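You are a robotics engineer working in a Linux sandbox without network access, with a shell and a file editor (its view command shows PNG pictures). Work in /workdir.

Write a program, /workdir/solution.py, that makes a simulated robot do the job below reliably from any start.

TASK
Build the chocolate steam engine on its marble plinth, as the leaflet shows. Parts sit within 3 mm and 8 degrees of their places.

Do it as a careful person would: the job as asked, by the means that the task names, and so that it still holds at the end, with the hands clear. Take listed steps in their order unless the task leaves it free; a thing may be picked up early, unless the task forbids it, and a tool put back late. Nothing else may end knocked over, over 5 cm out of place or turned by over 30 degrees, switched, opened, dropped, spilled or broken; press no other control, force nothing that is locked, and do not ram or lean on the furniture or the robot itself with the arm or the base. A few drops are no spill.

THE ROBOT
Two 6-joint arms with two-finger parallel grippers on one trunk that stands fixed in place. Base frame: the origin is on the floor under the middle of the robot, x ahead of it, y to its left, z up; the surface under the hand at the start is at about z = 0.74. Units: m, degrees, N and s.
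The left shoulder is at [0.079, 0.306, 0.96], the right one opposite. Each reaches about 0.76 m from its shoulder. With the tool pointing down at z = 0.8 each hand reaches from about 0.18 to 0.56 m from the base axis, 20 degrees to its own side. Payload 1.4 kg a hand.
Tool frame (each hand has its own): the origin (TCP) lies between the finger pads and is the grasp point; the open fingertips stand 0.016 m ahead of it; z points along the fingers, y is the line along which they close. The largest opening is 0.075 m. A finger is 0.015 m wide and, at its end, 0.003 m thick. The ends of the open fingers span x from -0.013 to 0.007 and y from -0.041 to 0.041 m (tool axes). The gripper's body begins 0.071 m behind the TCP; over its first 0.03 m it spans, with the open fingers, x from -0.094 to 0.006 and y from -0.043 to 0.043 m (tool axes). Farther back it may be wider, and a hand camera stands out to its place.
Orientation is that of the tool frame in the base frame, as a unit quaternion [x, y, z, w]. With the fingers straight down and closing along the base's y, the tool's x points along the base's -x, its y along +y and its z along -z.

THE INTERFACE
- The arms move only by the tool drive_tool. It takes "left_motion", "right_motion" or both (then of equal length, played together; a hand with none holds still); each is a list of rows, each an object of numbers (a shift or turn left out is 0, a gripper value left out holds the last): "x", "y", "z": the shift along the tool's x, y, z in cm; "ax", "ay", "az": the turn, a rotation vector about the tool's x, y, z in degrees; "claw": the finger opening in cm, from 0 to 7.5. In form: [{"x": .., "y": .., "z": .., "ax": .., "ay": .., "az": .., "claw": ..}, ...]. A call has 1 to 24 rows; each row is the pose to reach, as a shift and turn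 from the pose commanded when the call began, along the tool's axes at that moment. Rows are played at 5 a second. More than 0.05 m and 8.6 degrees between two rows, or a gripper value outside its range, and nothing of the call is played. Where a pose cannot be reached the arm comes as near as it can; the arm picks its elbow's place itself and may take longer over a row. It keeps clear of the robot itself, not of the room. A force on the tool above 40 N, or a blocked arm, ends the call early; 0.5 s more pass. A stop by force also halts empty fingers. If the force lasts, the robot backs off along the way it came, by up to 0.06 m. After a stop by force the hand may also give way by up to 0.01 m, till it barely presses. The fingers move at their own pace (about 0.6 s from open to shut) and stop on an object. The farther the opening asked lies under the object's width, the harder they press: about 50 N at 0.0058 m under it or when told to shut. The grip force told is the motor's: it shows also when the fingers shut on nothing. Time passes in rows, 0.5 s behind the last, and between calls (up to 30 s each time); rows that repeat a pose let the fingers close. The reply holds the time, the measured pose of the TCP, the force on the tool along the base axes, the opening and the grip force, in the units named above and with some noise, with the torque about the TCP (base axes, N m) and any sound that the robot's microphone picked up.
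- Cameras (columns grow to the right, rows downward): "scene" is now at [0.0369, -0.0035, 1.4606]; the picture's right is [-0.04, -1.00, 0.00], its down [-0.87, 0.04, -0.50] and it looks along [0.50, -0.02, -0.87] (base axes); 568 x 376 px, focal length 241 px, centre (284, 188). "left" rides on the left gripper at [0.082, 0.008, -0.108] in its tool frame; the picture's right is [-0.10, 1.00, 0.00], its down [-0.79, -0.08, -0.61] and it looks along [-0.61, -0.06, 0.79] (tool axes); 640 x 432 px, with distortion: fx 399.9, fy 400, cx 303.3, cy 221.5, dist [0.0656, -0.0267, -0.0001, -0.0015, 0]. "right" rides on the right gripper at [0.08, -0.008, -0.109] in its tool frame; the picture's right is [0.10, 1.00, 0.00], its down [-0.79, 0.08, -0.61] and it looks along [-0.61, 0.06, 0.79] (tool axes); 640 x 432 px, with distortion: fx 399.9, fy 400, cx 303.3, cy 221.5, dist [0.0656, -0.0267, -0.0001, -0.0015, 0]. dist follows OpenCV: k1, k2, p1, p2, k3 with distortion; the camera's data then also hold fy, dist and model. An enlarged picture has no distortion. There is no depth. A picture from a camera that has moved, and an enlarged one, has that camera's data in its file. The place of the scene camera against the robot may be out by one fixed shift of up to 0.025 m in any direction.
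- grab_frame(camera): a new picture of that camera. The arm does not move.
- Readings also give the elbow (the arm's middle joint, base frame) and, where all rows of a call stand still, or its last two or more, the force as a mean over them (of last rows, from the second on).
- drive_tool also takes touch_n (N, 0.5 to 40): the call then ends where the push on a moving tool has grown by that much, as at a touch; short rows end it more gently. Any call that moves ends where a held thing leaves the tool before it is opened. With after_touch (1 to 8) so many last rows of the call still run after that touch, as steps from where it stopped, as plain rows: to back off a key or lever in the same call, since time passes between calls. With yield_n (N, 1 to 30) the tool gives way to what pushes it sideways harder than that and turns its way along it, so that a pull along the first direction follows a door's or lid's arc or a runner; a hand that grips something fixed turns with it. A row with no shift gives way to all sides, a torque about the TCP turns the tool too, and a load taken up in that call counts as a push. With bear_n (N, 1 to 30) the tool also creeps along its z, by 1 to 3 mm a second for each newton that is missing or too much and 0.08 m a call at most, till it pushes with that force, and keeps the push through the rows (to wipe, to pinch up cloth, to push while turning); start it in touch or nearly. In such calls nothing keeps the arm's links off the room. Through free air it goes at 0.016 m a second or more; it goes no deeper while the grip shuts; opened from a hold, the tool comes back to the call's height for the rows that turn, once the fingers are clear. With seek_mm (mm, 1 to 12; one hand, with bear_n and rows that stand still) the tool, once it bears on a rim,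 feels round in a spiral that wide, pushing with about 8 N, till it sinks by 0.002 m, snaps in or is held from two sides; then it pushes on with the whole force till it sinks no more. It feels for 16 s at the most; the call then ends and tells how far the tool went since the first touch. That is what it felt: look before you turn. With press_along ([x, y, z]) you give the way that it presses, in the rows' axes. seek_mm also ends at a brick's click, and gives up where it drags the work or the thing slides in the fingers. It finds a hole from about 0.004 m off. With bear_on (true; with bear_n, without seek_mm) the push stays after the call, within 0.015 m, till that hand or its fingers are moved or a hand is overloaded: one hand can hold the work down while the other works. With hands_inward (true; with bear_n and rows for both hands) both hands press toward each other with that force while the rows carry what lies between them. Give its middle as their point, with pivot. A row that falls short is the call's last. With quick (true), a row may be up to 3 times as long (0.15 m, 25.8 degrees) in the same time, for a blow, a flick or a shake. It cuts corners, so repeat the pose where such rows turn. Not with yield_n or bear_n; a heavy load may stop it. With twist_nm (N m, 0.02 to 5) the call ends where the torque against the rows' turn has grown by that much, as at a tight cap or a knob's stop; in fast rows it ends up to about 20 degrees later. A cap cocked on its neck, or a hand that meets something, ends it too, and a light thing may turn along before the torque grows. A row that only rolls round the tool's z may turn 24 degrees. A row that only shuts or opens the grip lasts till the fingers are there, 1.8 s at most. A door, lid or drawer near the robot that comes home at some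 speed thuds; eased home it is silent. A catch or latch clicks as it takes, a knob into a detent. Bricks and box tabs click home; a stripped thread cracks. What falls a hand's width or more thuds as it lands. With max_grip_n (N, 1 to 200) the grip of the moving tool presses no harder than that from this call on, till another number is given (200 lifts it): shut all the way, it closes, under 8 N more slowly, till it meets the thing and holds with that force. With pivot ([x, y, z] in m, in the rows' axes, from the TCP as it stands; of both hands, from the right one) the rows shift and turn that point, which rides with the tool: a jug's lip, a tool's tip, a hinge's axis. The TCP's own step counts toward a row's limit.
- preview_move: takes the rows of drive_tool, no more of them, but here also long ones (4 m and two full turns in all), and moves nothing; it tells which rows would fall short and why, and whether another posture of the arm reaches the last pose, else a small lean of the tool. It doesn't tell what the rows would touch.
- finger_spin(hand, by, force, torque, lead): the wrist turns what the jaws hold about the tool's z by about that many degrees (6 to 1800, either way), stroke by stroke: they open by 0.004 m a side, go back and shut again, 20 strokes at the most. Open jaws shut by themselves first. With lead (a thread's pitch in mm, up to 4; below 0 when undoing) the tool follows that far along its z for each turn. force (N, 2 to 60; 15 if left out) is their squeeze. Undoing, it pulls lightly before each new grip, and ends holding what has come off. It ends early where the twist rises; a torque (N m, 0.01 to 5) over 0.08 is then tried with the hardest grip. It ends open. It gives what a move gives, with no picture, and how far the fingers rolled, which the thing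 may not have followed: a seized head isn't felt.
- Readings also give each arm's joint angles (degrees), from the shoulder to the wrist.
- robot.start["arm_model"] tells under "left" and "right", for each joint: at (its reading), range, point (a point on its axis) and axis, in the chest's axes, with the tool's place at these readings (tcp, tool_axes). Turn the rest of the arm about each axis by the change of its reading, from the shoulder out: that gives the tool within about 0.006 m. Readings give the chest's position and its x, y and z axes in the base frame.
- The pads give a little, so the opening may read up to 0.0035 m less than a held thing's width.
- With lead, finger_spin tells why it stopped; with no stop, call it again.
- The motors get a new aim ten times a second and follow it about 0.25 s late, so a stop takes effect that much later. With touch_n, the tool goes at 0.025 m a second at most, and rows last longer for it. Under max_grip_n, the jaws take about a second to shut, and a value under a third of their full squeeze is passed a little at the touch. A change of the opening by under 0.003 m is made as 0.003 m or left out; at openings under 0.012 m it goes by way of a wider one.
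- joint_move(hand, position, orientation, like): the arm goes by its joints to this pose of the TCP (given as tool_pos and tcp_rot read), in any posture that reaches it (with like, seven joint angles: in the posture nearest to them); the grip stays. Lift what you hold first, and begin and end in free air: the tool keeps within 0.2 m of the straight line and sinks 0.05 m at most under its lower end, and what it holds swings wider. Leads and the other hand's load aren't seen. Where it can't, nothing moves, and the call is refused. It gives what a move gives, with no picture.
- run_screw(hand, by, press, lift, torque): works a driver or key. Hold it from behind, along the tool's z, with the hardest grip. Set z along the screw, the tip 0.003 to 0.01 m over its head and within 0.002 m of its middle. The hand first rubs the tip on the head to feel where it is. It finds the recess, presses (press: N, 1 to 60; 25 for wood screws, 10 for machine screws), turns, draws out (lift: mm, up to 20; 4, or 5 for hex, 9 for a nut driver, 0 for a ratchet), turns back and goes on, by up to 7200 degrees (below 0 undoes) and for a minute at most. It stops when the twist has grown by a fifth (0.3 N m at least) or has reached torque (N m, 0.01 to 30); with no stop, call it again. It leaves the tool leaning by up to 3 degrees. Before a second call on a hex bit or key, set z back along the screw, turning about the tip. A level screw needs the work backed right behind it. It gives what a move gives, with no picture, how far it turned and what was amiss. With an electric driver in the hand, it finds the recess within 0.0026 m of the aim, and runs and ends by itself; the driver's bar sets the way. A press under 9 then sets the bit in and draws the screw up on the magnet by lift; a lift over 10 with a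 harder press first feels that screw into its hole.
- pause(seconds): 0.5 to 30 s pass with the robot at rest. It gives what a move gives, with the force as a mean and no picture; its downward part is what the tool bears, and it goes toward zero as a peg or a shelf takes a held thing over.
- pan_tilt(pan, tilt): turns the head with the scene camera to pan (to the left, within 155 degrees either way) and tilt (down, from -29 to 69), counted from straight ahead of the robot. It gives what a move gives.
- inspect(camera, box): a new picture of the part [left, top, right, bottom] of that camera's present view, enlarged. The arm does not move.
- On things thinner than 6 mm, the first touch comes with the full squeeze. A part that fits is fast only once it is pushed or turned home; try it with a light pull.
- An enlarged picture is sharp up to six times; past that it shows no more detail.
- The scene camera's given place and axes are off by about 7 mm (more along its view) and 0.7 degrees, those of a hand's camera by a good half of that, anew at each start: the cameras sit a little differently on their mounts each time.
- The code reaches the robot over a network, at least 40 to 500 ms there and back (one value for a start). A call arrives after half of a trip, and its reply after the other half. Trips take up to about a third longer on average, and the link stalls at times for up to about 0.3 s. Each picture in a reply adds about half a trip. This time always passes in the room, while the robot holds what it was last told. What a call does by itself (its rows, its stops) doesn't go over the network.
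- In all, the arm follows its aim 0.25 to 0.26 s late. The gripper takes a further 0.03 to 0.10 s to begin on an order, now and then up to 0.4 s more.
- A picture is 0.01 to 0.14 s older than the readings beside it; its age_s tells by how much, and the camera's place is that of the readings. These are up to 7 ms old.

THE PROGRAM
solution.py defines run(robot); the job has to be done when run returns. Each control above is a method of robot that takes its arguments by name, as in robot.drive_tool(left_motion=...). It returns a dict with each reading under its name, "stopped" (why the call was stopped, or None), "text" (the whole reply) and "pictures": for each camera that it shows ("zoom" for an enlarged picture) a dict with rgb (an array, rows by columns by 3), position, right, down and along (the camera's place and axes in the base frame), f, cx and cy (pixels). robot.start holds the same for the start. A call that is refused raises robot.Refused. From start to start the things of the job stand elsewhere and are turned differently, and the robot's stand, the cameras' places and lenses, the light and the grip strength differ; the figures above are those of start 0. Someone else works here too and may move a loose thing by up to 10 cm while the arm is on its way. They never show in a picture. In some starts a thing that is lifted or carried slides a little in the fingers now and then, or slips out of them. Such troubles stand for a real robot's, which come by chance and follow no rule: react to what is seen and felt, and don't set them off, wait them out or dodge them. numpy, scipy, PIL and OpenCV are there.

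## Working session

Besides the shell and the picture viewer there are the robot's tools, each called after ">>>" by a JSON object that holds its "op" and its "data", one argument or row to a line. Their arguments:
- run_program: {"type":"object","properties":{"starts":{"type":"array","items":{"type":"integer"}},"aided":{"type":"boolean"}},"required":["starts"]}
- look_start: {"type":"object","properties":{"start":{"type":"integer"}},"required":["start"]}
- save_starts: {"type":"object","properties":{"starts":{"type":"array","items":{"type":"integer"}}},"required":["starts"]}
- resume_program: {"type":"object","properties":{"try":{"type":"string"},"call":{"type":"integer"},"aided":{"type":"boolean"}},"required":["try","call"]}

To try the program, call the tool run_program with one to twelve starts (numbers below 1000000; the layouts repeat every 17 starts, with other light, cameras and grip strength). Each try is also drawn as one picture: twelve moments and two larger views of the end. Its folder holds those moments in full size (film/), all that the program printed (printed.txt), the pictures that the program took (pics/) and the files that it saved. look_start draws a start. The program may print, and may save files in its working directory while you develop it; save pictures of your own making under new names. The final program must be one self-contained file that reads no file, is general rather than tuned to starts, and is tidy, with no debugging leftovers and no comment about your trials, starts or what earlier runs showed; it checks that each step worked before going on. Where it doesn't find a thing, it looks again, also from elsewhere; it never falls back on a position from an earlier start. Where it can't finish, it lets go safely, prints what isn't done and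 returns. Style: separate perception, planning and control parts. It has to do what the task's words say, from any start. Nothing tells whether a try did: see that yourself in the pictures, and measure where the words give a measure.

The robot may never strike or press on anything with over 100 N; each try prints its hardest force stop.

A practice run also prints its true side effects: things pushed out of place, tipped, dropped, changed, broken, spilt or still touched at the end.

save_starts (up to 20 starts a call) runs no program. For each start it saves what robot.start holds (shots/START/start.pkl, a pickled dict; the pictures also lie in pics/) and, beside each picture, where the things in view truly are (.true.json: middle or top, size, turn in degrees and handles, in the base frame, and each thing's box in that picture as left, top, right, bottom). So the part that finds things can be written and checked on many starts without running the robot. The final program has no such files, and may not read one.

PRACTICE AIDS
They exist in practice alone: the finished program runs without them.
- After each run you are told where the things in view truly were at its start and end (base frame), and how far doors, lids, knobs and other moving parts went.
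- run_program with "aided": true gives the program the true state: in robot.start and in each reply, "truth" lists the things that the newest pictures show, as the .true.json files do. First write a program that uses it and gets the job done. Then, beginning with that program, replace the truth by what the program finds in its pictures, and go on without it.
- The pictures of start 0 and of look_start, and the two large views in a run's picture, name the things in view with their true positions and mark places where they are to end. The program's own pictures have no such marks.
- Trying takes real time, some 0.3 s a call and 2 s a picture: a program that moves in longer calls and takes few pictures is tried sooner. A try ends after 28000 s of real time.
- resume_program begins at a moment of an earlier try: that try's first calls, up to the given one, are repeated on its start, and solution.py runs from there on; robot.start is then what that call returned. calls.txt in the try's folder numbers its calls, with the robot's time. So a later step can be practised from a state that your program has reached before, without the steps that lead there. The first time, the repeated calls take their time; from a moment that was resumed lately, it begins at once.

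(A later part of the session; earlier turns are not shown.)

```bash
cd /workdir && cat src/70_control.py exp/dbg.py exp/few.py
```

```text
# ======================================================================================
# Control: the head and the arms
# ======================================================================================

class Trouble(Exception):
    """A step has not worked out; the job goes on from a fresh look."""


class SceneChanged(Trouble):
    """Something doesn't lie where it is believed to."""


class Rig:
    """The robot, with its latest readings."""

    def __init__(self, robot):
        self.robot, self.readings = robot, dict(robot.start)

    def call(self, control, **arguments):
        try:
            reply = getattr(self.robot, control)(**arguments)
        except self.robot.Refused as refusal:
            raise Trouble(f"{control} was refused: {refusal}") from refusal
        self.readings.update(reply)
        return reply

    def picture(self, camera, box):
        return self.call("inspect", camera=camera, box=[float(edge) for edge in box])["pictures"]["zoom"]

    def frame_size(self, camera):
        return np.array(self.robot.start["pictures"][camera]["rgb"].shape[1::-1])

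    def enlarged(self, camera, pixel, zoom):
        """A picture of the part of the camera's view round that pixel."""
        size = self.frame_size(camera)
        corner = np.clip(pixel - size / zoom / 2, 0, size - size / zoom)
        return self.picture(camera, [*corner, *(corner + size / zoom)])


class Head:
    """Takes in the whole table with the scene camera."""
    ZOOM, TILT = 3, 56

    def __init__(self, rig):
        self.rig, self.camera = rig, None

    def view(self):
        if self.camera is None:
            self.rig.call("pan_tilt", pan=0, tilt=self.TILT)
        self.rig.call("pause", seconds=0.5)
        whole = self.rig.call("grab_frame", camera="scene")["pictures"]["scene"]
        if self.camera is None:
            self.camera = Body(camera_pose(whole["position"], whole["right"], whole["along"]), None,
                               spread_of(15 * MM, 0.7 * DEG))
        corners = apply(inv(self.camera.pose), [(x, y, TABLE_Z) for x in (0.2, 0.95) for y in (-0.66, 0.76)])
        pixels = corners[:, :2] / corners[:, 2:] * whole["f"] + (whole["cx"], whole["cy"])
        size = self.rig.frame_size("scene")
        low, high, tile = np.maximum(pixels.min(0), 0), np.minimum(pixels.max(0), size), size / self.ZOOM
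        centres = [np.linspace(a + t / 2, b - t / 2, int(np.ceil((b - a) / t))) for a, b, t in zip(low, high, tile)]
        tiles = [self.rig.enlarged("scene", np.array(centre), self.ZOOM) for centre in itertools.product(*centres)]
        rgb, f, centre = stitch(whole, tiles, self.ZOOM)
        return View(rgb, f, centre, self.camera, table_tint(rgb))


class Arm:
    """Moves one arm to true poses, and takes pictures with its camera. held is a part given in the tool frame."""
    ZOOM = 2
    JOINT_LAG = np.array([0.13, 0.35, 0.18, 0.15, 0.19, 0.18]) * DEG
    JOINT_STIFFNESS = np.array([80, 80, 80, 14, 13, 13])
    MOST_BIAS = np.repeat([12 * MM, 3 * DEG], 3)

    def __init__(self, rig, side):
        self.rig, self.side, self.model = rig, side, ArmModel(side)
        self.held, self.held_width, self.load, self.tint = None, 0.0, 0.0, None
        self.command, self.bias, self.bias_doubt = self.reading, np.zeros(6), 0.5

    def _read(self, name):
        return self.rig.readings[f"{self.side}_{name}"]

    @property
    def reading(self):
        return pose(Rotation.from_quat(self._read("tcp_rot")).as_matrix(), self._read("tool_pos"))

    @property
    def q(self):
        return inverse(self.side, self.reading)[0]

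    @property
    def tool(self):
        return self.model.tool(self.q)

    @property
    def gap(self):
        return self._read("finger_gap")

    @property
    def point(self):
        """The point of the tool that matters most."""
        return self.held.centre if self.held else PAD

    def _joints(self, poses):
        return np.array([self.model.nearest_joints(T, self.point) for T in poses])

    def _play(self, commands, opening=None, **options):
        """Play rows to these poses. The robot counts them from its last command, so that is kept track of."""
        pairs = list(zip([self.command, *commands], commands))
        counts = [int(np.max(np.divide(pose_gap(a, b), (48 * MM, 8 * DEG)))) + 1 for a, b in pairs]
        commands = np.vstack([blend(a, b, np.arange(1, n + 1) / n) for (a, b), n in zip(pairs, counts)])
        claw = {} if opening is None else {"claw": 100 * float(opening)}
        for part in np.array_split(commands, -(-len(commands) // 24)):
            steps = pose_step(inv(self.command) @ part) * np.repeat([100, 1 / DEG], 3)
            rows = [dict(zip(("x", "y", "z", "ax", "ay", "az"), step.tolist()), **claw) for step in steps]
            reply = self.rig.call("drive_tool", **{f"{self.side}_motion": rows}, **options)
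            stop = reply["stopped"] or ("as far as the arm can" in reply["text"] and "out of reach")
            self.command, self.bias_doubt = (self.reading, 0.8) if stop else (part[-1], self.bias_doubt)
            if self.held and self.gap < self.held_width - 5 * MM:
                kind, self.held, self.load = self.held.kind, None, 0.0
                raise Trouble(f"the {kind.name} has slipped out of the fingers")
            if stop:
                raise Trouble(f"the {self.side} arm was stopped: {stop}")

    def _sag(self, q):
        """How far the joints give way, at these readings, to each newton that pulls the held part down."""
        nudged = forward(self.side, q[:, None] + 1e-4 * np.eye(7, 6, -1))
        heights = apply(nudged, [self.point])[..., 0, 2]
        return (heights[:, 1:] - heights[:, :1]) / 1e-4 / self.JOINT_STIFFNESS

    def _drive(self, q, opening=None, free=True, **options):
        """Go through rows of joint readings, leading each joint by what friction and load hold it back.

        What is missed at the end of a move in free air is put down, in part, to the last command or the load.
        """
        leads = [np.zeros(6)]
        for step in np.diff([self.q, *q], axis=0):
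            leads.append(np.clip(leads[-1] + step, -self.JOINT_LAG, self.JOINT_LAG))
        led = forward(self.side, q + leads[1:] + self.load * self._sag(q))
        led = inverse(self.side, pose(rot(self.bias[3:]) @ led[:, :3, :3], led[:, :3, 3] + self.bias[:3]))[0]
        self._play(forward(self.side, within_limits(led, 0.3 * DEG)), opening, **options)
        if free:
            wanted, got = forward(self.side, q[-1]), self.reading
            self.bias += self.bias_doubt * np.r_[wanted[:3, 3] - got[:3, 3], rotvec(wanted[:3, :3] @ got[:3, :3].T)]
            self.bias = np.clip(self.bias, -self.MOST_BIAS, self.MOST_BIAS)
            self.bias_doubt = max(self.bias_doubt / (1 + self.bias_doubt), 0.25)

    def _follow(self, q, stride, opening=None, **options):
        """Go through these joint readings by at most stride a row, easing in and out."""
        poses = forward(self.side, q)
        distance, angle = pose_gap(poses[:-1], poses[1:])
        progress = np.r_[0, np.cumsum(np.maximum(distance / stride, angle / (7 * DEG)) + 1e-9)]
        rows = int(np.ceil(progress[-1])) + 2
        weights = np.minimum(np.minimum(np.arange(rows) + 1, rows - np.arange(rows)), 2)
        marks = progress[-1] * np.cumsum(weights) / weights.sum()
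        along = np.stack([np.interp(marks, progress, joint) for joint in q.T], 1)
        for part in np.array_split(along, -(-rows // 23)):
            self._drive(np.vstack([part, part[-1]]), opening, **options)

    def balls(self, opening):
        balls = hand_balls(opening)
        if self.held:
            carried = part_balls(self.held.shape)
            balls = np.vstack([balls, np.column_stack([apply(self.held.pose, carried[:, :3]), carried[:, 3]])])
        return balls

    def travel(self, goal, things, opening=None, margin=18 * MM):
        """Go to the joint readings goal on a way that is clear of the things."""
        goal = within_limits(goal, 1.5 * DEG)
        way = free_way(self.model, self.q, goal, self.balls(max(self.gap, opening or 0)), things + [TRUNK], margin)
        if way is None:
            raise Trouble(f"there is no free way for the {self.side} arm")
        self._follow(way, (30 if self.held else 40) * MM, opening)

    def line(self, goal, stride=10 * MM, **options):
        """Go straight to a true pose."""
        self._follow(np.vstack([self.q, self._joints(blend(self.tool, goal, np.arange(1, 9) / 8))]), stride, **options)

    def miss(self, goal, point=PAD):
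        """How far a point given in the tool frame is from where the goal has it, and the turn that is left."""
        return apply(goal, point) - apply(self.tool, point), pose_gap(self.tool, goal)[1]

    def settle(self, goal, across, up, point=PAD, turn=0.8 * DEG, tries=3):
        """Make up for the joints' friction and sag, till the tool is that near to a true pose; tells whether it is."""
        for attempt in range(tries + 1):
            offset, angle = self.miss(goal, point)
            if np.linalg.norm(offset[:2]) < across and abs(offset[2]) < up and angle < turn:
                return True
            if attempt >= 2 and np.linalg.norm(offset) > 6 * MM:
                raise Trouble(f"the {self.side} arm doesn't get where it should")
            if attempt < tries:
                self._drive(self._joints(blend(self.tool, goal, [0.5, 1]))[[0, 1, 1, 1]])
        return False

    def bear(self, load):
        """Stay in place, pulling the held part straight up with that many newtons; below 0 that presses it down."""
        self.load = load
        self._drive(np.array([self.q] * 4), free=False)

    def hold(self, part):
        """Take note of the part between the shut fingers, and take up its weight."""
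        self.held, self.held_width, self.load = part, self.gap, part.kind.weight_n

    def open(self, opening):
        self.held, self.load, self.bias_doubt = None, 0.0, 0.6
        self._play(np.array([self.command] * 4), min(opening, WIDEST))

    def close(self, force):
        self._play(np.array([self.command] * 2), 0, max_grip_n=force)
        self.rig.call("pause", seconds=0.5)
        self.bias_doubt = 0.7

    def view(self, focus=None, bare=False):
        """What the hand camera sees, in finer detail round the focus; bare leaves the hand itself in the picture."""
        self.rig.call("pause", seconds=0.5)
        whole = self.rig.picture(self.side, [0, 0, *self.rig.frame_size(self.side)])
        camera = self.model.camera(self.q)
        local = apply(inv(camera.pose), self.tool[:3, 3] if focus is None else focus)
        pixel = local[:2] / max(local[2], 0.05) * whole["f"] + (whole["cx"], whole["cy"])
        rgb, f, centre = stitch(whole, [self.rig.enlarged(self.side, pixel, self.ZOOM)], self.ZOOM)
        if bare:
            tints = [table_tint(rgb)] + [self.tint] * (self.tint is not None)
            self.tint = max(tints, key=lambda tint: tint[1] - tint[0])
            return View(rgb, f, centre, Body(self.model.mount), self.tint)
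        to_camera = inv(self.model.mount)
        riders = [Body(to_camera, shape) for shape in finger_shapes(self.gap)]
        if self.held:
            riders.append(Body(to_camera @ self.held.pose, self.held.shape))
        return View(rgb, f, centre, camera, self.tint, riders)
# ---- development add-on: logging and overlays
import time, pickle, traceback
_T0=time.process_time(); _LOG=open('log.txt','w'); _REC=open('looks.pkl','wb'); _N=[0]; _B=[None]; _CALLS=[0]
np.set_printoptions(precision=1,suppress=True,linewidth=200)
_U=np.r_[[1e3]*3,[1/DEG]*3]
def log(*a):
    print(f'[{_CALLS[0]:4d}]',*[' '.join(str(x).split()).replace('[ ','[').replace(' ]',']') for x in a],file=_LOG,flush=True)
def dump_things(things): return [(t.kind.name,t.pose,SEATS.index(t.seat) if t.seat else None,t.spread) for t in things]
def dump_held(a): return a.held and (a.held.kind.name,a.held.pose,a.held_width)
def dump_state(b): return dict(things=dump_things(b.scene.things),arms={s:(a.model.state.copy(),a.model.covariance.copy(),a.model.mount,a.model.last_q,a.tint,a.q,a.gap,dump_held(a)) for s,a in b.arms.items()},head=b.watcher.head.camera and b.watcher.head.camera.pose,barred=list(b.barred),active=b.active and b.active.side)
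def wrap(cls,name):
    def deco(f):
        old=getattr(cls,name); setattr(cls,name,lambda *a,**k:f(old,*a,**k))
    return deco
def record(view,**k):
    _N[0]+=1; cv2.imwrite(f'look{_N[0]:03d}.jpg',np.clip(view.raw+.5,0,255).astype(np.uint8)[...,::-1],[cv2.IMWRITE_JPEG_QUALITY,96,cv2.IMWRITE_JPEG_SAMPLING_FACTOR,cv2.IMWRITE_JPEG_SAMPLING_FACTOR_444])
    pickle.dump(dict(n=_N[0],f=view.f,centre=view.middle+.5,tint=view.table_colour[:2],prior=view.prior,camera=view.camera.pose,things=dump_things(_B[0].scene.things),**k),_REC); _REC.flush()
@wrap(View,'__init__')
def _(old,self,rgb,*a): old(self,rgb,*a); self.raw=rgb; self.prior=(self.camera.pose,self.camera.spread)
@wrap(Builder,'__init__')
def _(old,self,robot): old(self,robot); _B[0]=self
@wrap(Rig,'call')
def _(old,self,control,**k):
    _CALLS[0]+=1; r=old(self,control,**k)
    if r.get('stopped') or 'as far as' in r.get('text',''): log('STOP',r.get('stopped'),[l for l in r['text'].split('\n') if 'as far' in l])
    for l in r.get('text','').split('\n'):
        if 'sound' in l.lower() or 'heard' in l.lower(): log('SOUND',l)
    return r
@wrap(Trouble,'__init__')
def _(old,self,*a): old(self,*a); a and log('TROUBLE',*a)
_lh=locate_held; _lb=locate_body; _H=[None]
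def locate_body(*a,**k): r=_lb(*a,**k); _H[0]=(round(r[0],2),r[1]); return r
@wrap(Watcher,'look')
def _(old,self,arm,*a,**k):
    before=arm.tool; g=dump_held(arm); T=dump_things(self.scene.things); view,fit=old(self,arm,*a,**k)
    record(view,before=T,held0=g,held=dump_held(arm),gap=arm.gap,mount=arm.model.mount,side=arm.side,q=arm.q)
    d=pose_step(inv(before)@arm.tool)*_U
    s=' '.join(f'{t.kind.name[:4]}:{fit.support(t)[0]:.2f}/{fit.support(t)[1]}' for t in fit.edges if fit.support(t)[1]>25 and fit.support(t)[0]<.55) if fit else 'NO FIT'
    h=f'held {_H[0][0]:.2f}/{_H[0][1]} {pose_step(arm.held.pose@inv(g[1]))*_U}' if arm.held and g else ''
    log(f' look{_N[0]} d={np.linalg.norm(d[:3]):.1f}mm {np.linalg.norm(d[3:]):.1f}deg sup {fit.overall_support(fit.edges)[0] if fit else 0:.2f}',s,h); return view,fit
@wrap(Head,'view')
def _(old,self): v=old(self); self.last=v; return v
@wrap(Watcher,'survey')
def _(old,self,*a):
    old(self,*a); record(self.head.last); log(f'SURVEY{_N[0]} missing',[k.name for k in self.scene.missing(FIXTURES+PARTS)])
@wrap(Watcher,'measure_hand')
def _(old,self,arm): r=old(self,arm); log('mount',r,pose_step(inv(nominal_mount(arm.side))@arm.model.mount)*_U); return r
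def _F(a): return np.array(a._read("ft_force")).round()
@wrap(Arm,'settle')
def _(old,self,goal,across,up,point=PAD,*a,**k):
    n=_CALLS[0]; m0=self.miss(goal,point); r=old(self,goal,across,up,point,*a,**k); m=self.miss(goal,point)
    if _CALLS[0]>n: log(f'settle {r} n={_CALLS[0]-n} to {m[0]*1e3} {m[1]/DEG:.1f}')
    return r
@wrap(Arm,'travel')
def _(old,self,goal,*a,**k):
    old(self,goal,*a,**k); m=self.miss(self.model.tool(goal)); log(f'travel {self.side[0]} q={(goal/DEG).round().astype(int)} miss {m[0]*1e3} {m[1]/DEG:.1f}')
def tstr(T):
    ax=T[:3,2]; return f'({T[0,3]*1e3:.0f},{T[1,3]*1e3:.0f},{T[2,3]*1e3:.0f}) {np.arccos(np.clip(abs(ax[2]),0,1))/DEG:.0f}{"v" if ax[2]<0 else "^"} yaw{np.arctan2(T[1,0],T[0,0])/DEG:.0f}'
@wrap(TransferPlanner,'plan')
def _(old,self,in_hand=None):
    t0=time.process_time(); p=old(self,in_hand)
    log(f'PLAN {self.kind.name} {"in hand" if in_hand else tstr(self.thing.pose)} ->',p and f'{p.side[0]} cost {p.cost:.1f} w{p.grasp.width*1e3:.0f} {"seat%d"%SEATS.index(p.seat) if p.seat else "table"} {tstr(p.goal@p.grasp.tool)}'+('' if in_hand else f' from {tstr(p.taking(self.thing))}'),f'{time.process_time()-t0:.0f}s'); return p
@wrap(Arm,'close')
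def _(old,self,f): T=self.tool; old(self,f); log(f'CLOSE gap {self.gap*1e3:.1f} F {self._read("grasp_force")} moved {pose_step(inv(T)@self.tool)[:3]*1e3}')
@wrap(Arm,'line')
def _(old,self,goal,*a,**k):
    old(self,goal,*a,**k); m=self.miss(goal); log(f'line miss {m[0]*1e3} {m[1]/DEG:.1f} F={_F(self)}')
@wrap(Arm,'bear')
def _(old,self,load):
    T=self.tool; old(self,load)
    if load<0 or pose_gap(T,self.tool)[0]>1*MM: log(f'PRESS {load} went {(self.tool-T)[:3,3]*1e3} F={_F(self)}')
@wrap(Scene,'relocate_engine')
def _(old,self,v): r=old(self,v); log(f'ENGINE moved {r*1e3:.1f}'); return r
@wrap(Scene,'forget_unseen')
def _(old,self,v): T=list(self.things); old(self,v); log('FORGOT',[t.kind.name for t in T if t not in self.things])
@wrap(Watcher,'identify')
def _(old,self,arm,t):
    T=t.pose; n=_N[0]; old(self,arm,t); o,a=t.kind.misfit(t.pose,T); log(f'identified {t.kind.name} {o*1e3} {a/DEG:.1f} views {_N[0]-n}')
@wrap(Builder,'lower')
def _(old,self,arm,goal,entry):
    r=old(self,arm,goal,entry); o,a=arm.held.kind.misfit(arm.tool@arm.held.pose,goal()); log(f'LOWERED {r} {self.scene.first(PLINTH).pose[:3,:3].T@o*1e3} {a/DEG:.1f}'); return r
_js=judge_seating
def judge_seating(view,t,place,others):
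    r=_js(view,t,place,others)
    if r[0] is not True: log('  verdict',t.kind.name,r[0],_H[0],r[1] is not None and _B[0].scene.first(PLINTH).pose[:3,:3].T@t.kind.misfit(r[1],place)[0]*1e3,r[1] is not None and round(t.kind.misfit(r[1],place)[1]/DEG))
    return r
@wrap(Watcher,'check_seat')
def _(old,self,arm,t,seat):
    try: old(self,arm,t,seat)
    finally: o,a=t.kind.misfit(t.pose,self.scene.seat_pose(seat)); log(f'SEATED {t.seat is not None} {t.kind.name} {self.scene.first(PLINTH).pose[:3,:3].T@o*1e3} {a/DEG:.1f}')
@wrap(Watcher,'inspect_engine')
def _(old,self,arm): log('INSPECT'); old(self,arm)
@wrap(Builder,'advance')
def _(old,self):
    pickle.dump(dump_state(self),open(f'state{_CALLS[0]:04d}.pkl','wb')); old(self)
_run=run
def run(robot):
    try: _run(robot)
    except BaseException: traceback.print_exc(); log('CRASH',traceback.format_exc())
    log('END open',[s.kind.name for s in SEATS if not _B[0].scene.occupant(s)],f'cpu {time.process_time()-_T0:.0f}')
MOST_TROUBLES=4
```

```bash
cd /workdir && cat src/50_pictures.py src/52_fitting.py
```

```text
# ======================================================================================
# Perception: pictures and their colours
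# ======================================================================================

# For each material from TABLE to GREY: mean, standard deviation and correlations of its colour
# features (log red/green, log blue/green, log brightness), counted from those of the lit table top
COLOURS = np.array([
    [(0.002, -0.002, -0.14), (0.014, 0.014, 0.17), (-0.12, -0.17, 0.29)],
    [(0.124, -0.121, 0.13), (0.017, 0.018, 0.21), (-0.43, -0.43, 0.44)],
    [(0.341, -0.193, -1.25), (0.104, 0.065, 0.31), (-0.80, -0.65, 0.60)],
    [(0.511, -0.390, -0.97), (0.070, 0.088, 0.23), (-0.91, -0.39, 0.41)],
    [(1.026, -0.199, -0.90), (0.211, 0.081, 0.25), (-0.78, -0.32, 0.21)],
    [(0.162, -0.273, 0.13), (0.030, 0.029, 0.19), (-0.77, -0.51, 0.60)],
    [(0.337, -0.831, -0.62), (0.053, 0.113, 0.19), (-0.84, 0.19, -0.07)],
    [(0.283, -1.141, -0.32), (0.019, 0.228, 0.15), (-0.62, -0.23, -0.10)],
    [(0.087, -0.077, -0.91), (0.037, 0.037, 0.37), (-0.73, -0.35, 0.29)]])
WHITE_OVER_TABLE = np.array([0.128, -0.126, 0.33])
WHITENING = [np.linalg.inv(np.linalg.cholesky(np.outer(sd, sd) * [[1, a, b], [a, 1, c], [b, c, 1]])).astype(np.float32)
             for _, sd, (a, b, c) in COLOURS]


def colour_features(rgb):
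    return np.log(np.maximum(rgb, 0) + 4) @ np.float32([[1, 0, 1 / 3], [-1, -1, 1 / 3], [0, 1, 1 / 3]])


def table_tint(rgb):
    """The hue that a camera gives the table top, the bluest large surface in its picture."""
    features = colour_features(cv2.blur(rgb, (5, 5))[::5, ::5]).reshape(-1, 3)
    hues = features[(features[:, 2] > np.log(80)) & (features[:, 2] < np.log(235)), :2]
    blueness = hues[:, 1] - hues[:, 0]
    tint = np.median(hues[blueness >= np.percentile(blueness, 70)], 0)
    for _ in range(3):
        apart = np.linalg.norm(hues - tint, axis=1)
        tint = np.median(hues[apart <= max(0.04, apart.min())], 0)
    return tint


def table_brightness(rgb, tint):
    """How bright the lit table top comes out at this picture's exposure."""
    features = colour_features(cv2.blur(rgb, (5, 5))[::5, ::5]).reshape(-1, 3)
    features = np.vstack([features, features - WHITE_OVER_TABLE])
    usable = (np.linalg.norm(features[:, :2] - tint, axis=1) < 0.04) & (features[:, 2] > np.log(50))
    return np.percentile(features[usable, 2], 70) if usable.sum() > 50 else np.log(150)


def stitch(whole, details, scale):
    """The whole picture at a larger scale, with enlarged parts of it laid in at the same exposure."""
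    rgb = cv2.resize(whole["rgb"].astype(np.float32), None, fx=scale, fy=scale, interpolation=cv2.INTER_CUBIC)
    f, centre = whole["f"] * scale, np.array([whole["cx"], whole["cy"]]) * scale
    for detail in details:
        k = f / detail["f"]
        warp = np.column_stack([k * np.eye(2), centre - k * np.array([detail["cx"], detail["cy"]]) + (k - 1) / 2])
        unclipped = 255 * (detail["rgb"].max(-1) < 253).astype(np.uint8)
        part, inside = [cv2.warpAffine(image, warp, rgb.shape[1::-1]) for image in (detail["rgb"], unclipped)]
        inside = inside == 255
        if inside.any():
            rgb[inside] = part[inside] * (rgb[inside].mean() / part[inside].mean())
    return rgb, f, centre


class View:
    """A picture without distortion, taken by a camera body; riders are bodies given in the camera's frame."""

    def __init__(self, rgb, f, centre, camera, tint, riders=()):
        self.smooth = cv2.GaussianBlur(rgb, (0, 0), 0.7)
        self.f, self.middle, self.size = f, centre - 0.5, np.array(rgb.shape[1::-1])
        self.camera, self.riders = camera, list(riders)
        self.table_colour = np.float32([*tint, table_brightness(rgb, tint)])
        self.charts = {}

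    @property
    def eye(self):
        return self.camera.pose[:3, 3]

    def local(self, points):
        return apply(inv(self.camera.pose), points)

    def pixels(self, local):
        return local[..., :2] / np.maximum(local[..., 2:], 1e-3) * self.f + self.middle

    def project(self, points):
        return self.pixels(self.local(points))

    def rays(self, pixels):
        local = np.concatenate([(pixels - self.middle) / self.f, np.ones_like(pixels[..., :1])], -1)
        return unit(local) @ self.camera.pose[:3, :3].T

    def at_height(self, pixel, z):
        ray = self.rays(pixel)
        return self.eye + ray * (z - self.eye[2]) / min(ray[2], -0.05)

    def holds(self, pixels, margin=0.0):
        return np.all((pixels >= margin) & (pixels <= self.size - 1 - margin), -1)

    def may_show(self, body):
        pixels = self.project(body.corners)
        return self.local(body.centre)[2] > 0 and (pixels.max(0) > 0).all() and (pixels.min(0) < self.size).all()

    def placed_riders(self):
        return [Body(self.camera.pose @ rider.pose, rider.shape) for rider in self.riders]

    def cast(self, pixels, bodies):
        return Hits(self.eye, self.rays(pixels), bodies)

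    def colours(self, pixels):
        return cv2.remap(self.smooth, pixels.astype(np.float32), None, cv2.INTER_LINEAR,
                         borderMode=cv2.BORDER_REPLICATE)

    def likeness(self, rgb):
        """How well each material explains these colours, from 0 to 1 for the best one."""
        features = colour_features(rgb) - self.table_colour
        odds = np.zeros(rgb.shape[:-1] + (UNKNOWN + 1,), np.float32)
        for material, whiten in enumerate(WHITENING):
            apart = (features - np.float32(COLOURS[material, 0])) @ whiten.T
            odds[..., material] = np.sqrt(np.linalg.det(whiten)) * (1 + np.sum(apart ** 2, -1) / 4) ** -1.75
        return odds / odds.max(-1, keepdims=True)

    def chart(self, stride):
        """The likeness of the materials on a coarser grid."""
        if stride not in self.charts:
            cells = self.size // stride
            whole_cells = self.smooth[:cells[1] * stride, :cells[0] * stride]
            self.charts[stride] = self.likeness(cv2.resize(whole_cells, tuple(cells), interpolation=cv2.INTER_AREA))
        return self.charts[stride]

    def covered(self, bodies, stride):
        """Which cells of that grid lie within the outline of the bodies."""
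        mask = np.zeros(self.size[::-1] // stride, np.uint8)
        for body in bodies:
            to_camera = inv(self.camera.pose) @ body.pose
            for piece in body.shape.pieces:
                local = apply(to_camera, piece.corners)
                if local[:, 2].max() > 0.01:
                    cells = np.clip((self.pixels(local) + 0.5) / stride - 0.5, -2e4, 2e4)
                    cv2.fillConvexPoly(mask, cv2.convexHull(np.round(cells).astype(np.int32)), 1)
        return mask > 0


class Template:
    """The materials that some bodies should show on a view's coarse grid."""

    def __init__(self, view, bodies, stride, margin=0):
        cells = np.vstack([view.project(body.corners) for body in bodies]) / stride
        limits = -margin, view.size // stride + margin
        self.low = np.clip(np.floor(cells.min(0)), limits[0], limits[1] - 1).astype(int)
        self.high = np.clip(np.ceil(cells.max(0)), self.low + 1, limits[1]).astype(int)
        grid = np.stack(np.meshgrid(*[np.arange(a, b) for a, b in zip(self.low, self.high)]), -1)
        hits = view.cast((grid.reshape(-1, 2) + 0.5) * stride - 0.5, bodies)
        self.material = hits.material.reshape(grid.shape[:2])
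        self.areas = np.bincount(hits.material, minlength=UNKNOWN + 1)[:UNKNOWN]
        self.stride = stride

    def slide(self, gain, window):
        """The best sum of gain over the template, shifted by up to window cells, and that shift in pixels."""
        low, high = self.low - window, self.high + window
        patch = np.zeros((high[1] - low[1], high[0] - low[0], gain.shape[2]), np.float32)
        (x0, y0), (x1, y1) = np.clip([low, high], 0, gain.shape[1::-1])
        patch[y0 - low[1]:y1 - low[1], x0 - low[0]:x1 - low[0]] = gain[y0:y1, x0:x1]
        offsets = np.arange(-window, window + 1)
        score = -1e-3 * np.hypot(offsets, offsets[:, None])
        for material in np.flatnonzero(self.areas):
            score += cv2.matchTemplate(np.ascontiguousarray(patch[..., material]),
                                       (self.material == material).astype(np.float32), cv2.TM_CCORR)
        row, column = np.unravel_index(score.argmax(), score.shape)
        return score[row, column], np.array([offsets[column], offsets[row]]) * self.stride


def gain_chart(view, stride, hiding):
    """What each cell says for (1) or against (-1) each material; cells behind these bodies say nothing."""
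    return (2 * view.chart(stride) - 1) * ~view.covered(hiding + view.placed_riders(), stride)[..., None]


def stride_for(view, body):
    """A grid on which the body is some twenty cells across."""
    across = 2 * body.shape.radius * view.f / np.linalg.norm(body.centre - view.eye)
    return int(2 ** np.clip(np.round(np.log2(across / 30)), 1, 3))


# ======================================================================================
# Perception: fitting poses to the edges in a picture
# ======================================================================================

SIZE_DOUBT = 0.2 * MM


class Edges:
    """Points on the edges of one body that a view should show, with the picture's edges found near them.

    swell holds the shares by which the body looks larger than its model along its three axes.
    """

    def __init__(self, view, body, bodies, reach, swell=0.0, most=300):
        self.view, self.body, self.swell = view, body, swell
        self._sample(bodies + view.placed_riders(), most)
        if len(self.points):
            self._search(int(min(reach * np.median(self.per_metre), 40)) + 3)

    def _sample(self, bodies, most):
        view, shape = self.view, self.body.shape
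        to_camera = inv(view.camera.pose) @ self.body.pose
        eye = inv(to_camera)[:3, 3]
        facing = np.einsum("ekj,ej->ek", shape.edge_normals, eye - shape.edge_ends[:, 0]) > 0
        ends = apply(to_camera, shape.edge_ends)
        ends = ends[((facing[:, 0] != facing[:, 1]) | (facing[:, 0] & shape.edge_sharp)) & (ends[..., 2].min(1) > 0.02)]
        run = np.diff(view.pixels(ends), axis=1)[:, 0]
        length = np.linalg.norm(run, axis=1)
        total = np.cumsum(length)
        marks = np.arange(1.5, length.sum(), 3.0)
        which = np.searchsorted(total, marks)
        share = np.stack([total[which] - marks, length[which] - total[which] + marks], 1) / ends[which, :, 2]
        local = np.einsum("ek,ekj->ej", share / share.sum(1, keepdims=True), ends[which])
        keep = np.flatnonzero(view.holds(view.pixels(local), 6))
        keep = keep[::len(keep) // (3 * most) + 1]
        depth = np.linalg.norm(local, axis=1)
        keep = keep[view.cast(view.pixels(local[keep]), bodies).nearness * (depth[keep] - 0.3 * MM) < 1]
        pixels, normals = view.pixels(local[keep]), unit(run[which[keep]]) @ np.array([[0, 1], [-1, 0]])
        beside = np.maximum(1.5, 0.4 * MM * view.f / local[keep, 2:])
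        one, other = [view.cast(pixels + s * beside * normals, bodies) for s in BOTH]
        own = bodies.index(self.body)
        covered = [(h.owner != own) & (h.nearness * (depth[keep] - 3 * MM) > 1) for h in (one, other)]
        differs = (one.material != other.material) | (np.sum(one.normal * other.normal, 1) < 0.76)
        good = differs & ((one.owner == own) | (other.owner == own)) & ~covered[0] & ~covered[1]
        keep = keep[good]
        self.points, self.pixels, self.normals = apply(inv(to_camera), local[keep]), pixels[good], normals[good]
        self.materials = np.stack([one.material[good], other.material[good]], 1)
        self.clear = self.materials[:, 0] != self.materials[:, 1]
        self.per_metre = view.f / local[keep, 2]

    def _search(self, reach):
        across = np.arange(-reach - 3, reach + 4)
        line = self.pixels[:, None] + across[:, None] * self.normals[:, None]
        tangent = self.normals[:, None, ::-1] * (1, -1)
        profile = sum(self.view.colours(line + s * tangent) for s in (-1.2, 0, 1.2)) / 3
        slope = np.linalg.norm(profile[:, 2:] - profile[:, :-2], axis=-1)
        before, here, after = slope[:, 1:-3], slope[:, 2:-2], slope[:, 3:-1]
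        peak = (here > before) & (here >= after) & (here > 3) & self.view.holds(line[:, 3:-3], 4)
        self.offsets = across[3:-3] + 0.5 * (before - after) / np.minimum(before - 2 * here + after, -1e-6) * peak
        self.strength = peak * here ** 2 / (here ** 2 + 10 ** 2) * self._plausible(profile)

    def _plausible(self, profile):
        """How well the colours on both sides of each place on the profiles suit the materials expected there."""
        like = np.take_along_axis(self.view.likeness(profile), self.materials[:, None], -1)
        before, after = like[:, :-6], like[:, 6:]
        change = np.maximum(before[..., 0] - after[..., 0], after[..., 1] - before[..., 1])
        crease = 0.4 * np.minimum(before[..., 0], after[..., 0])
        return 0.1 + 0.9 * np.where(self.clear[:, None], np.clip(2 * change, 0, 1), crease)

    def match(self, width):
        """Camera-frame points, their distance in pixels to the best edge within about width (m), and its weight."""
        points = self.points + self.swell * (self.points - self.body.shape.centre)
        local = apply(inv(self.view.camera.pose) @ self.body.pose, points)
        miss = np.sum((self.view.pixels(local) - self.pixels) * self.normals, 1)[:, None] - self.offsets
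        weight = self.strength * np.exp(-0.5 * (miss / np.maximum(width * self.per_metre, 1.2)[:, None]) ** 2)
        best = weight.argmax(1)[:, None]
        return local, np.take_along_axis(miss, best, 1)[:, 0], np.take_along_axis(weight, best, 1)[:, 0]

    def linearise(self, width):
        """Weighted residuals, and their derivatives by a step of the camera, one of the body, and its swell."""
        local, miss, weight = self.match(width)
        pull = np.column_stack([self.normals, -np.sum(self.normals * local[:, :2], 1) / local[:, 2]])
        pull *= self.per_metre[:, None]
        on_body = pull @ self.view.camera.pose[:3, :3].T @ self.body.pose[:3, :3]
        columns = np.column_stack([miss, -pull, -np.cross(local, pull), on_body, np.cross(self.points, on_body),
                                   on_body * (self.points - self.body.shape.centre)])
        weight = weight / (1 + (width * self.per_metre) ** 2)
        if width > 1.5 * MM:
            weight = weight * np.where(self.clear, 1, 0.3)
        return np.split(columns * np.sqrt(weight)[:, None], [1, 7, 13], 1)

    def support(self):
        """The share of the edges between two materials that the picture confirms, and their number."""
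        if not self.clear.any():
            return 0.0, 0
        return float(np.minimum(2 * self.match(0.5 * MM)[2][self.clear], 1).mean()), int(self.clear.sum())

    def crease_support(self):
        """How many more of the edges within one material the picture confirms than not, as a share of all edges."""
        if not len(self.points):
            return 0.0
        return float(np.sum(np.minimum(8 * self.match(0.5 * MM)[2][~self.clear], 2) - 1) / len(self.points))


def spin_lock(shape):
    """Information that keeps a fit from turning a round shape about its own axis."""
    axis = np.r_[0, 0, 0, shape.spin_axis] if shape and shape.spin_axis is not None else np.zeros(6)
    return np.outer(axis, axis) / (0.2 * DEG) ** 2


class Fit:
    """Moves the free bodies or camera, against their priors, till the measured bodies' edges lie on the view's.

    The priors are the poses and spreads that the free bodies have; guesses may give other poses to begin from.
    """

    def __init__(self, view, bodies, measured, free, guesses=(), reaches=(6 * MM, 2.5 * MM, 1.2 * MM)):
        self.priors = {b: (b.pose, np.linalg.inv(b.spread) + spin_lock(b.shape)) for b in free}
        self.slots = {b: slice(6 * i, 6 * i + 6) for i, b in enumerate(free)}
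        self.swells = np.zeros((len(measured), 3))
        self.firmness = np.ravel([(body.shape.high - body.shape.centre) / SIZE_DOUBT for body in measured]) ** 2
        for body, guess in guesses:
            body.pose = guess
        for reach in reaches:
            self.edges = {b: Edges(view, b, bodies, reach, swell) for b, swell in zip(measured, self.swells)}
            for width in np.geomspace(reach / 2, reach / 4, 4):
                self._step(width)

    def _step(self, width):
        poses = 6 * len(self.slots)
        H = np.diag(np.r_[np.zeros(poses), self.firmness])
        g = np.r_[np.zeros(poses), self.firmness * self.swells.ravel()]
        for body, (mean, information) in self.priors.items():
            H[self.slots[body], self.slots[body]] = information
            g[self.slots[body]] = information @ pose_step(inv(mean) @ body.pose)
        for k, edges in enumerate(self.edges.values()):
            if len(edges.points):
                miss, *blocks = edges.linearise(width)
                J = np.zeros((len(miss), len(g)))
                swell = slice(poses + 3 * k, poses + 3 * k + 3)
                for slot, columns in zip((self.slots.get(edges.view.camera), self.slots.get(edges.body), swell), blocks):
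                    if slot:
                        J[:, slot] = columns
                H, g = H + J.T @ J, g + J.T @ miss[:, 0]
        self.covariance = np.linalg.inv(H)
        steps = -self.covariance @ g
        for body, slot in self.slots.items():
            body.pose = body.pose @ step_pose(steps[slot])
        self.swells += steps[poses:].reshape(-1, 3)
        for edges, swell in zip(self.edges.values(), self.swells):
            edges.swell = swell

    def strain(self):
        """How far the poses and sizes have had to leave their priors, as a sum of squared standard deviations."""
        steps = [(pose_step(inv(mean) @ body.pose), information) for body, (mean, information) in self.priors.items()]
        return sum(step @ information @ step for step, information in steps) + self.firmness @ self.swells.ravel() ** 2

    def spread(self, body):
        return self.covariance[self.slots[body], self.slots[body]]

    def support(self, body):
        return self.edges[body].support()

    def overall_support(self, bodies):
        """The share of these bodies' edges that the picture confirms, and their number."""
        shares, counts = np.transpose([(0, 0)] + [self.support(body) for body in bodies if body in self.edges])
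        return shares @ counts / (counts.sum() + 10), counts.sum()

    def undo(self, bodies):
        for body in bodies:
            body.pose = self.priors[body][0]


def colour_shift(view, bodies, distance, window):
    """The shift across the line of sight, up to window at that distance, that best lays the bodies on their colours."""
    per_metre = view.f / distance
    stride = int(2 ** np.clip(np.round(np.log2(1.2 * MM * per_metre)), 1, 3))
    cells = int(window * per_metre / stride) + 1
    pixels = Template(view, bodies, stride, cells).slide(gain_chart(view, stride, []), cells)[1]
    return shift(view.camera.pose[:3, :2] @ pixels / per_metre)
```

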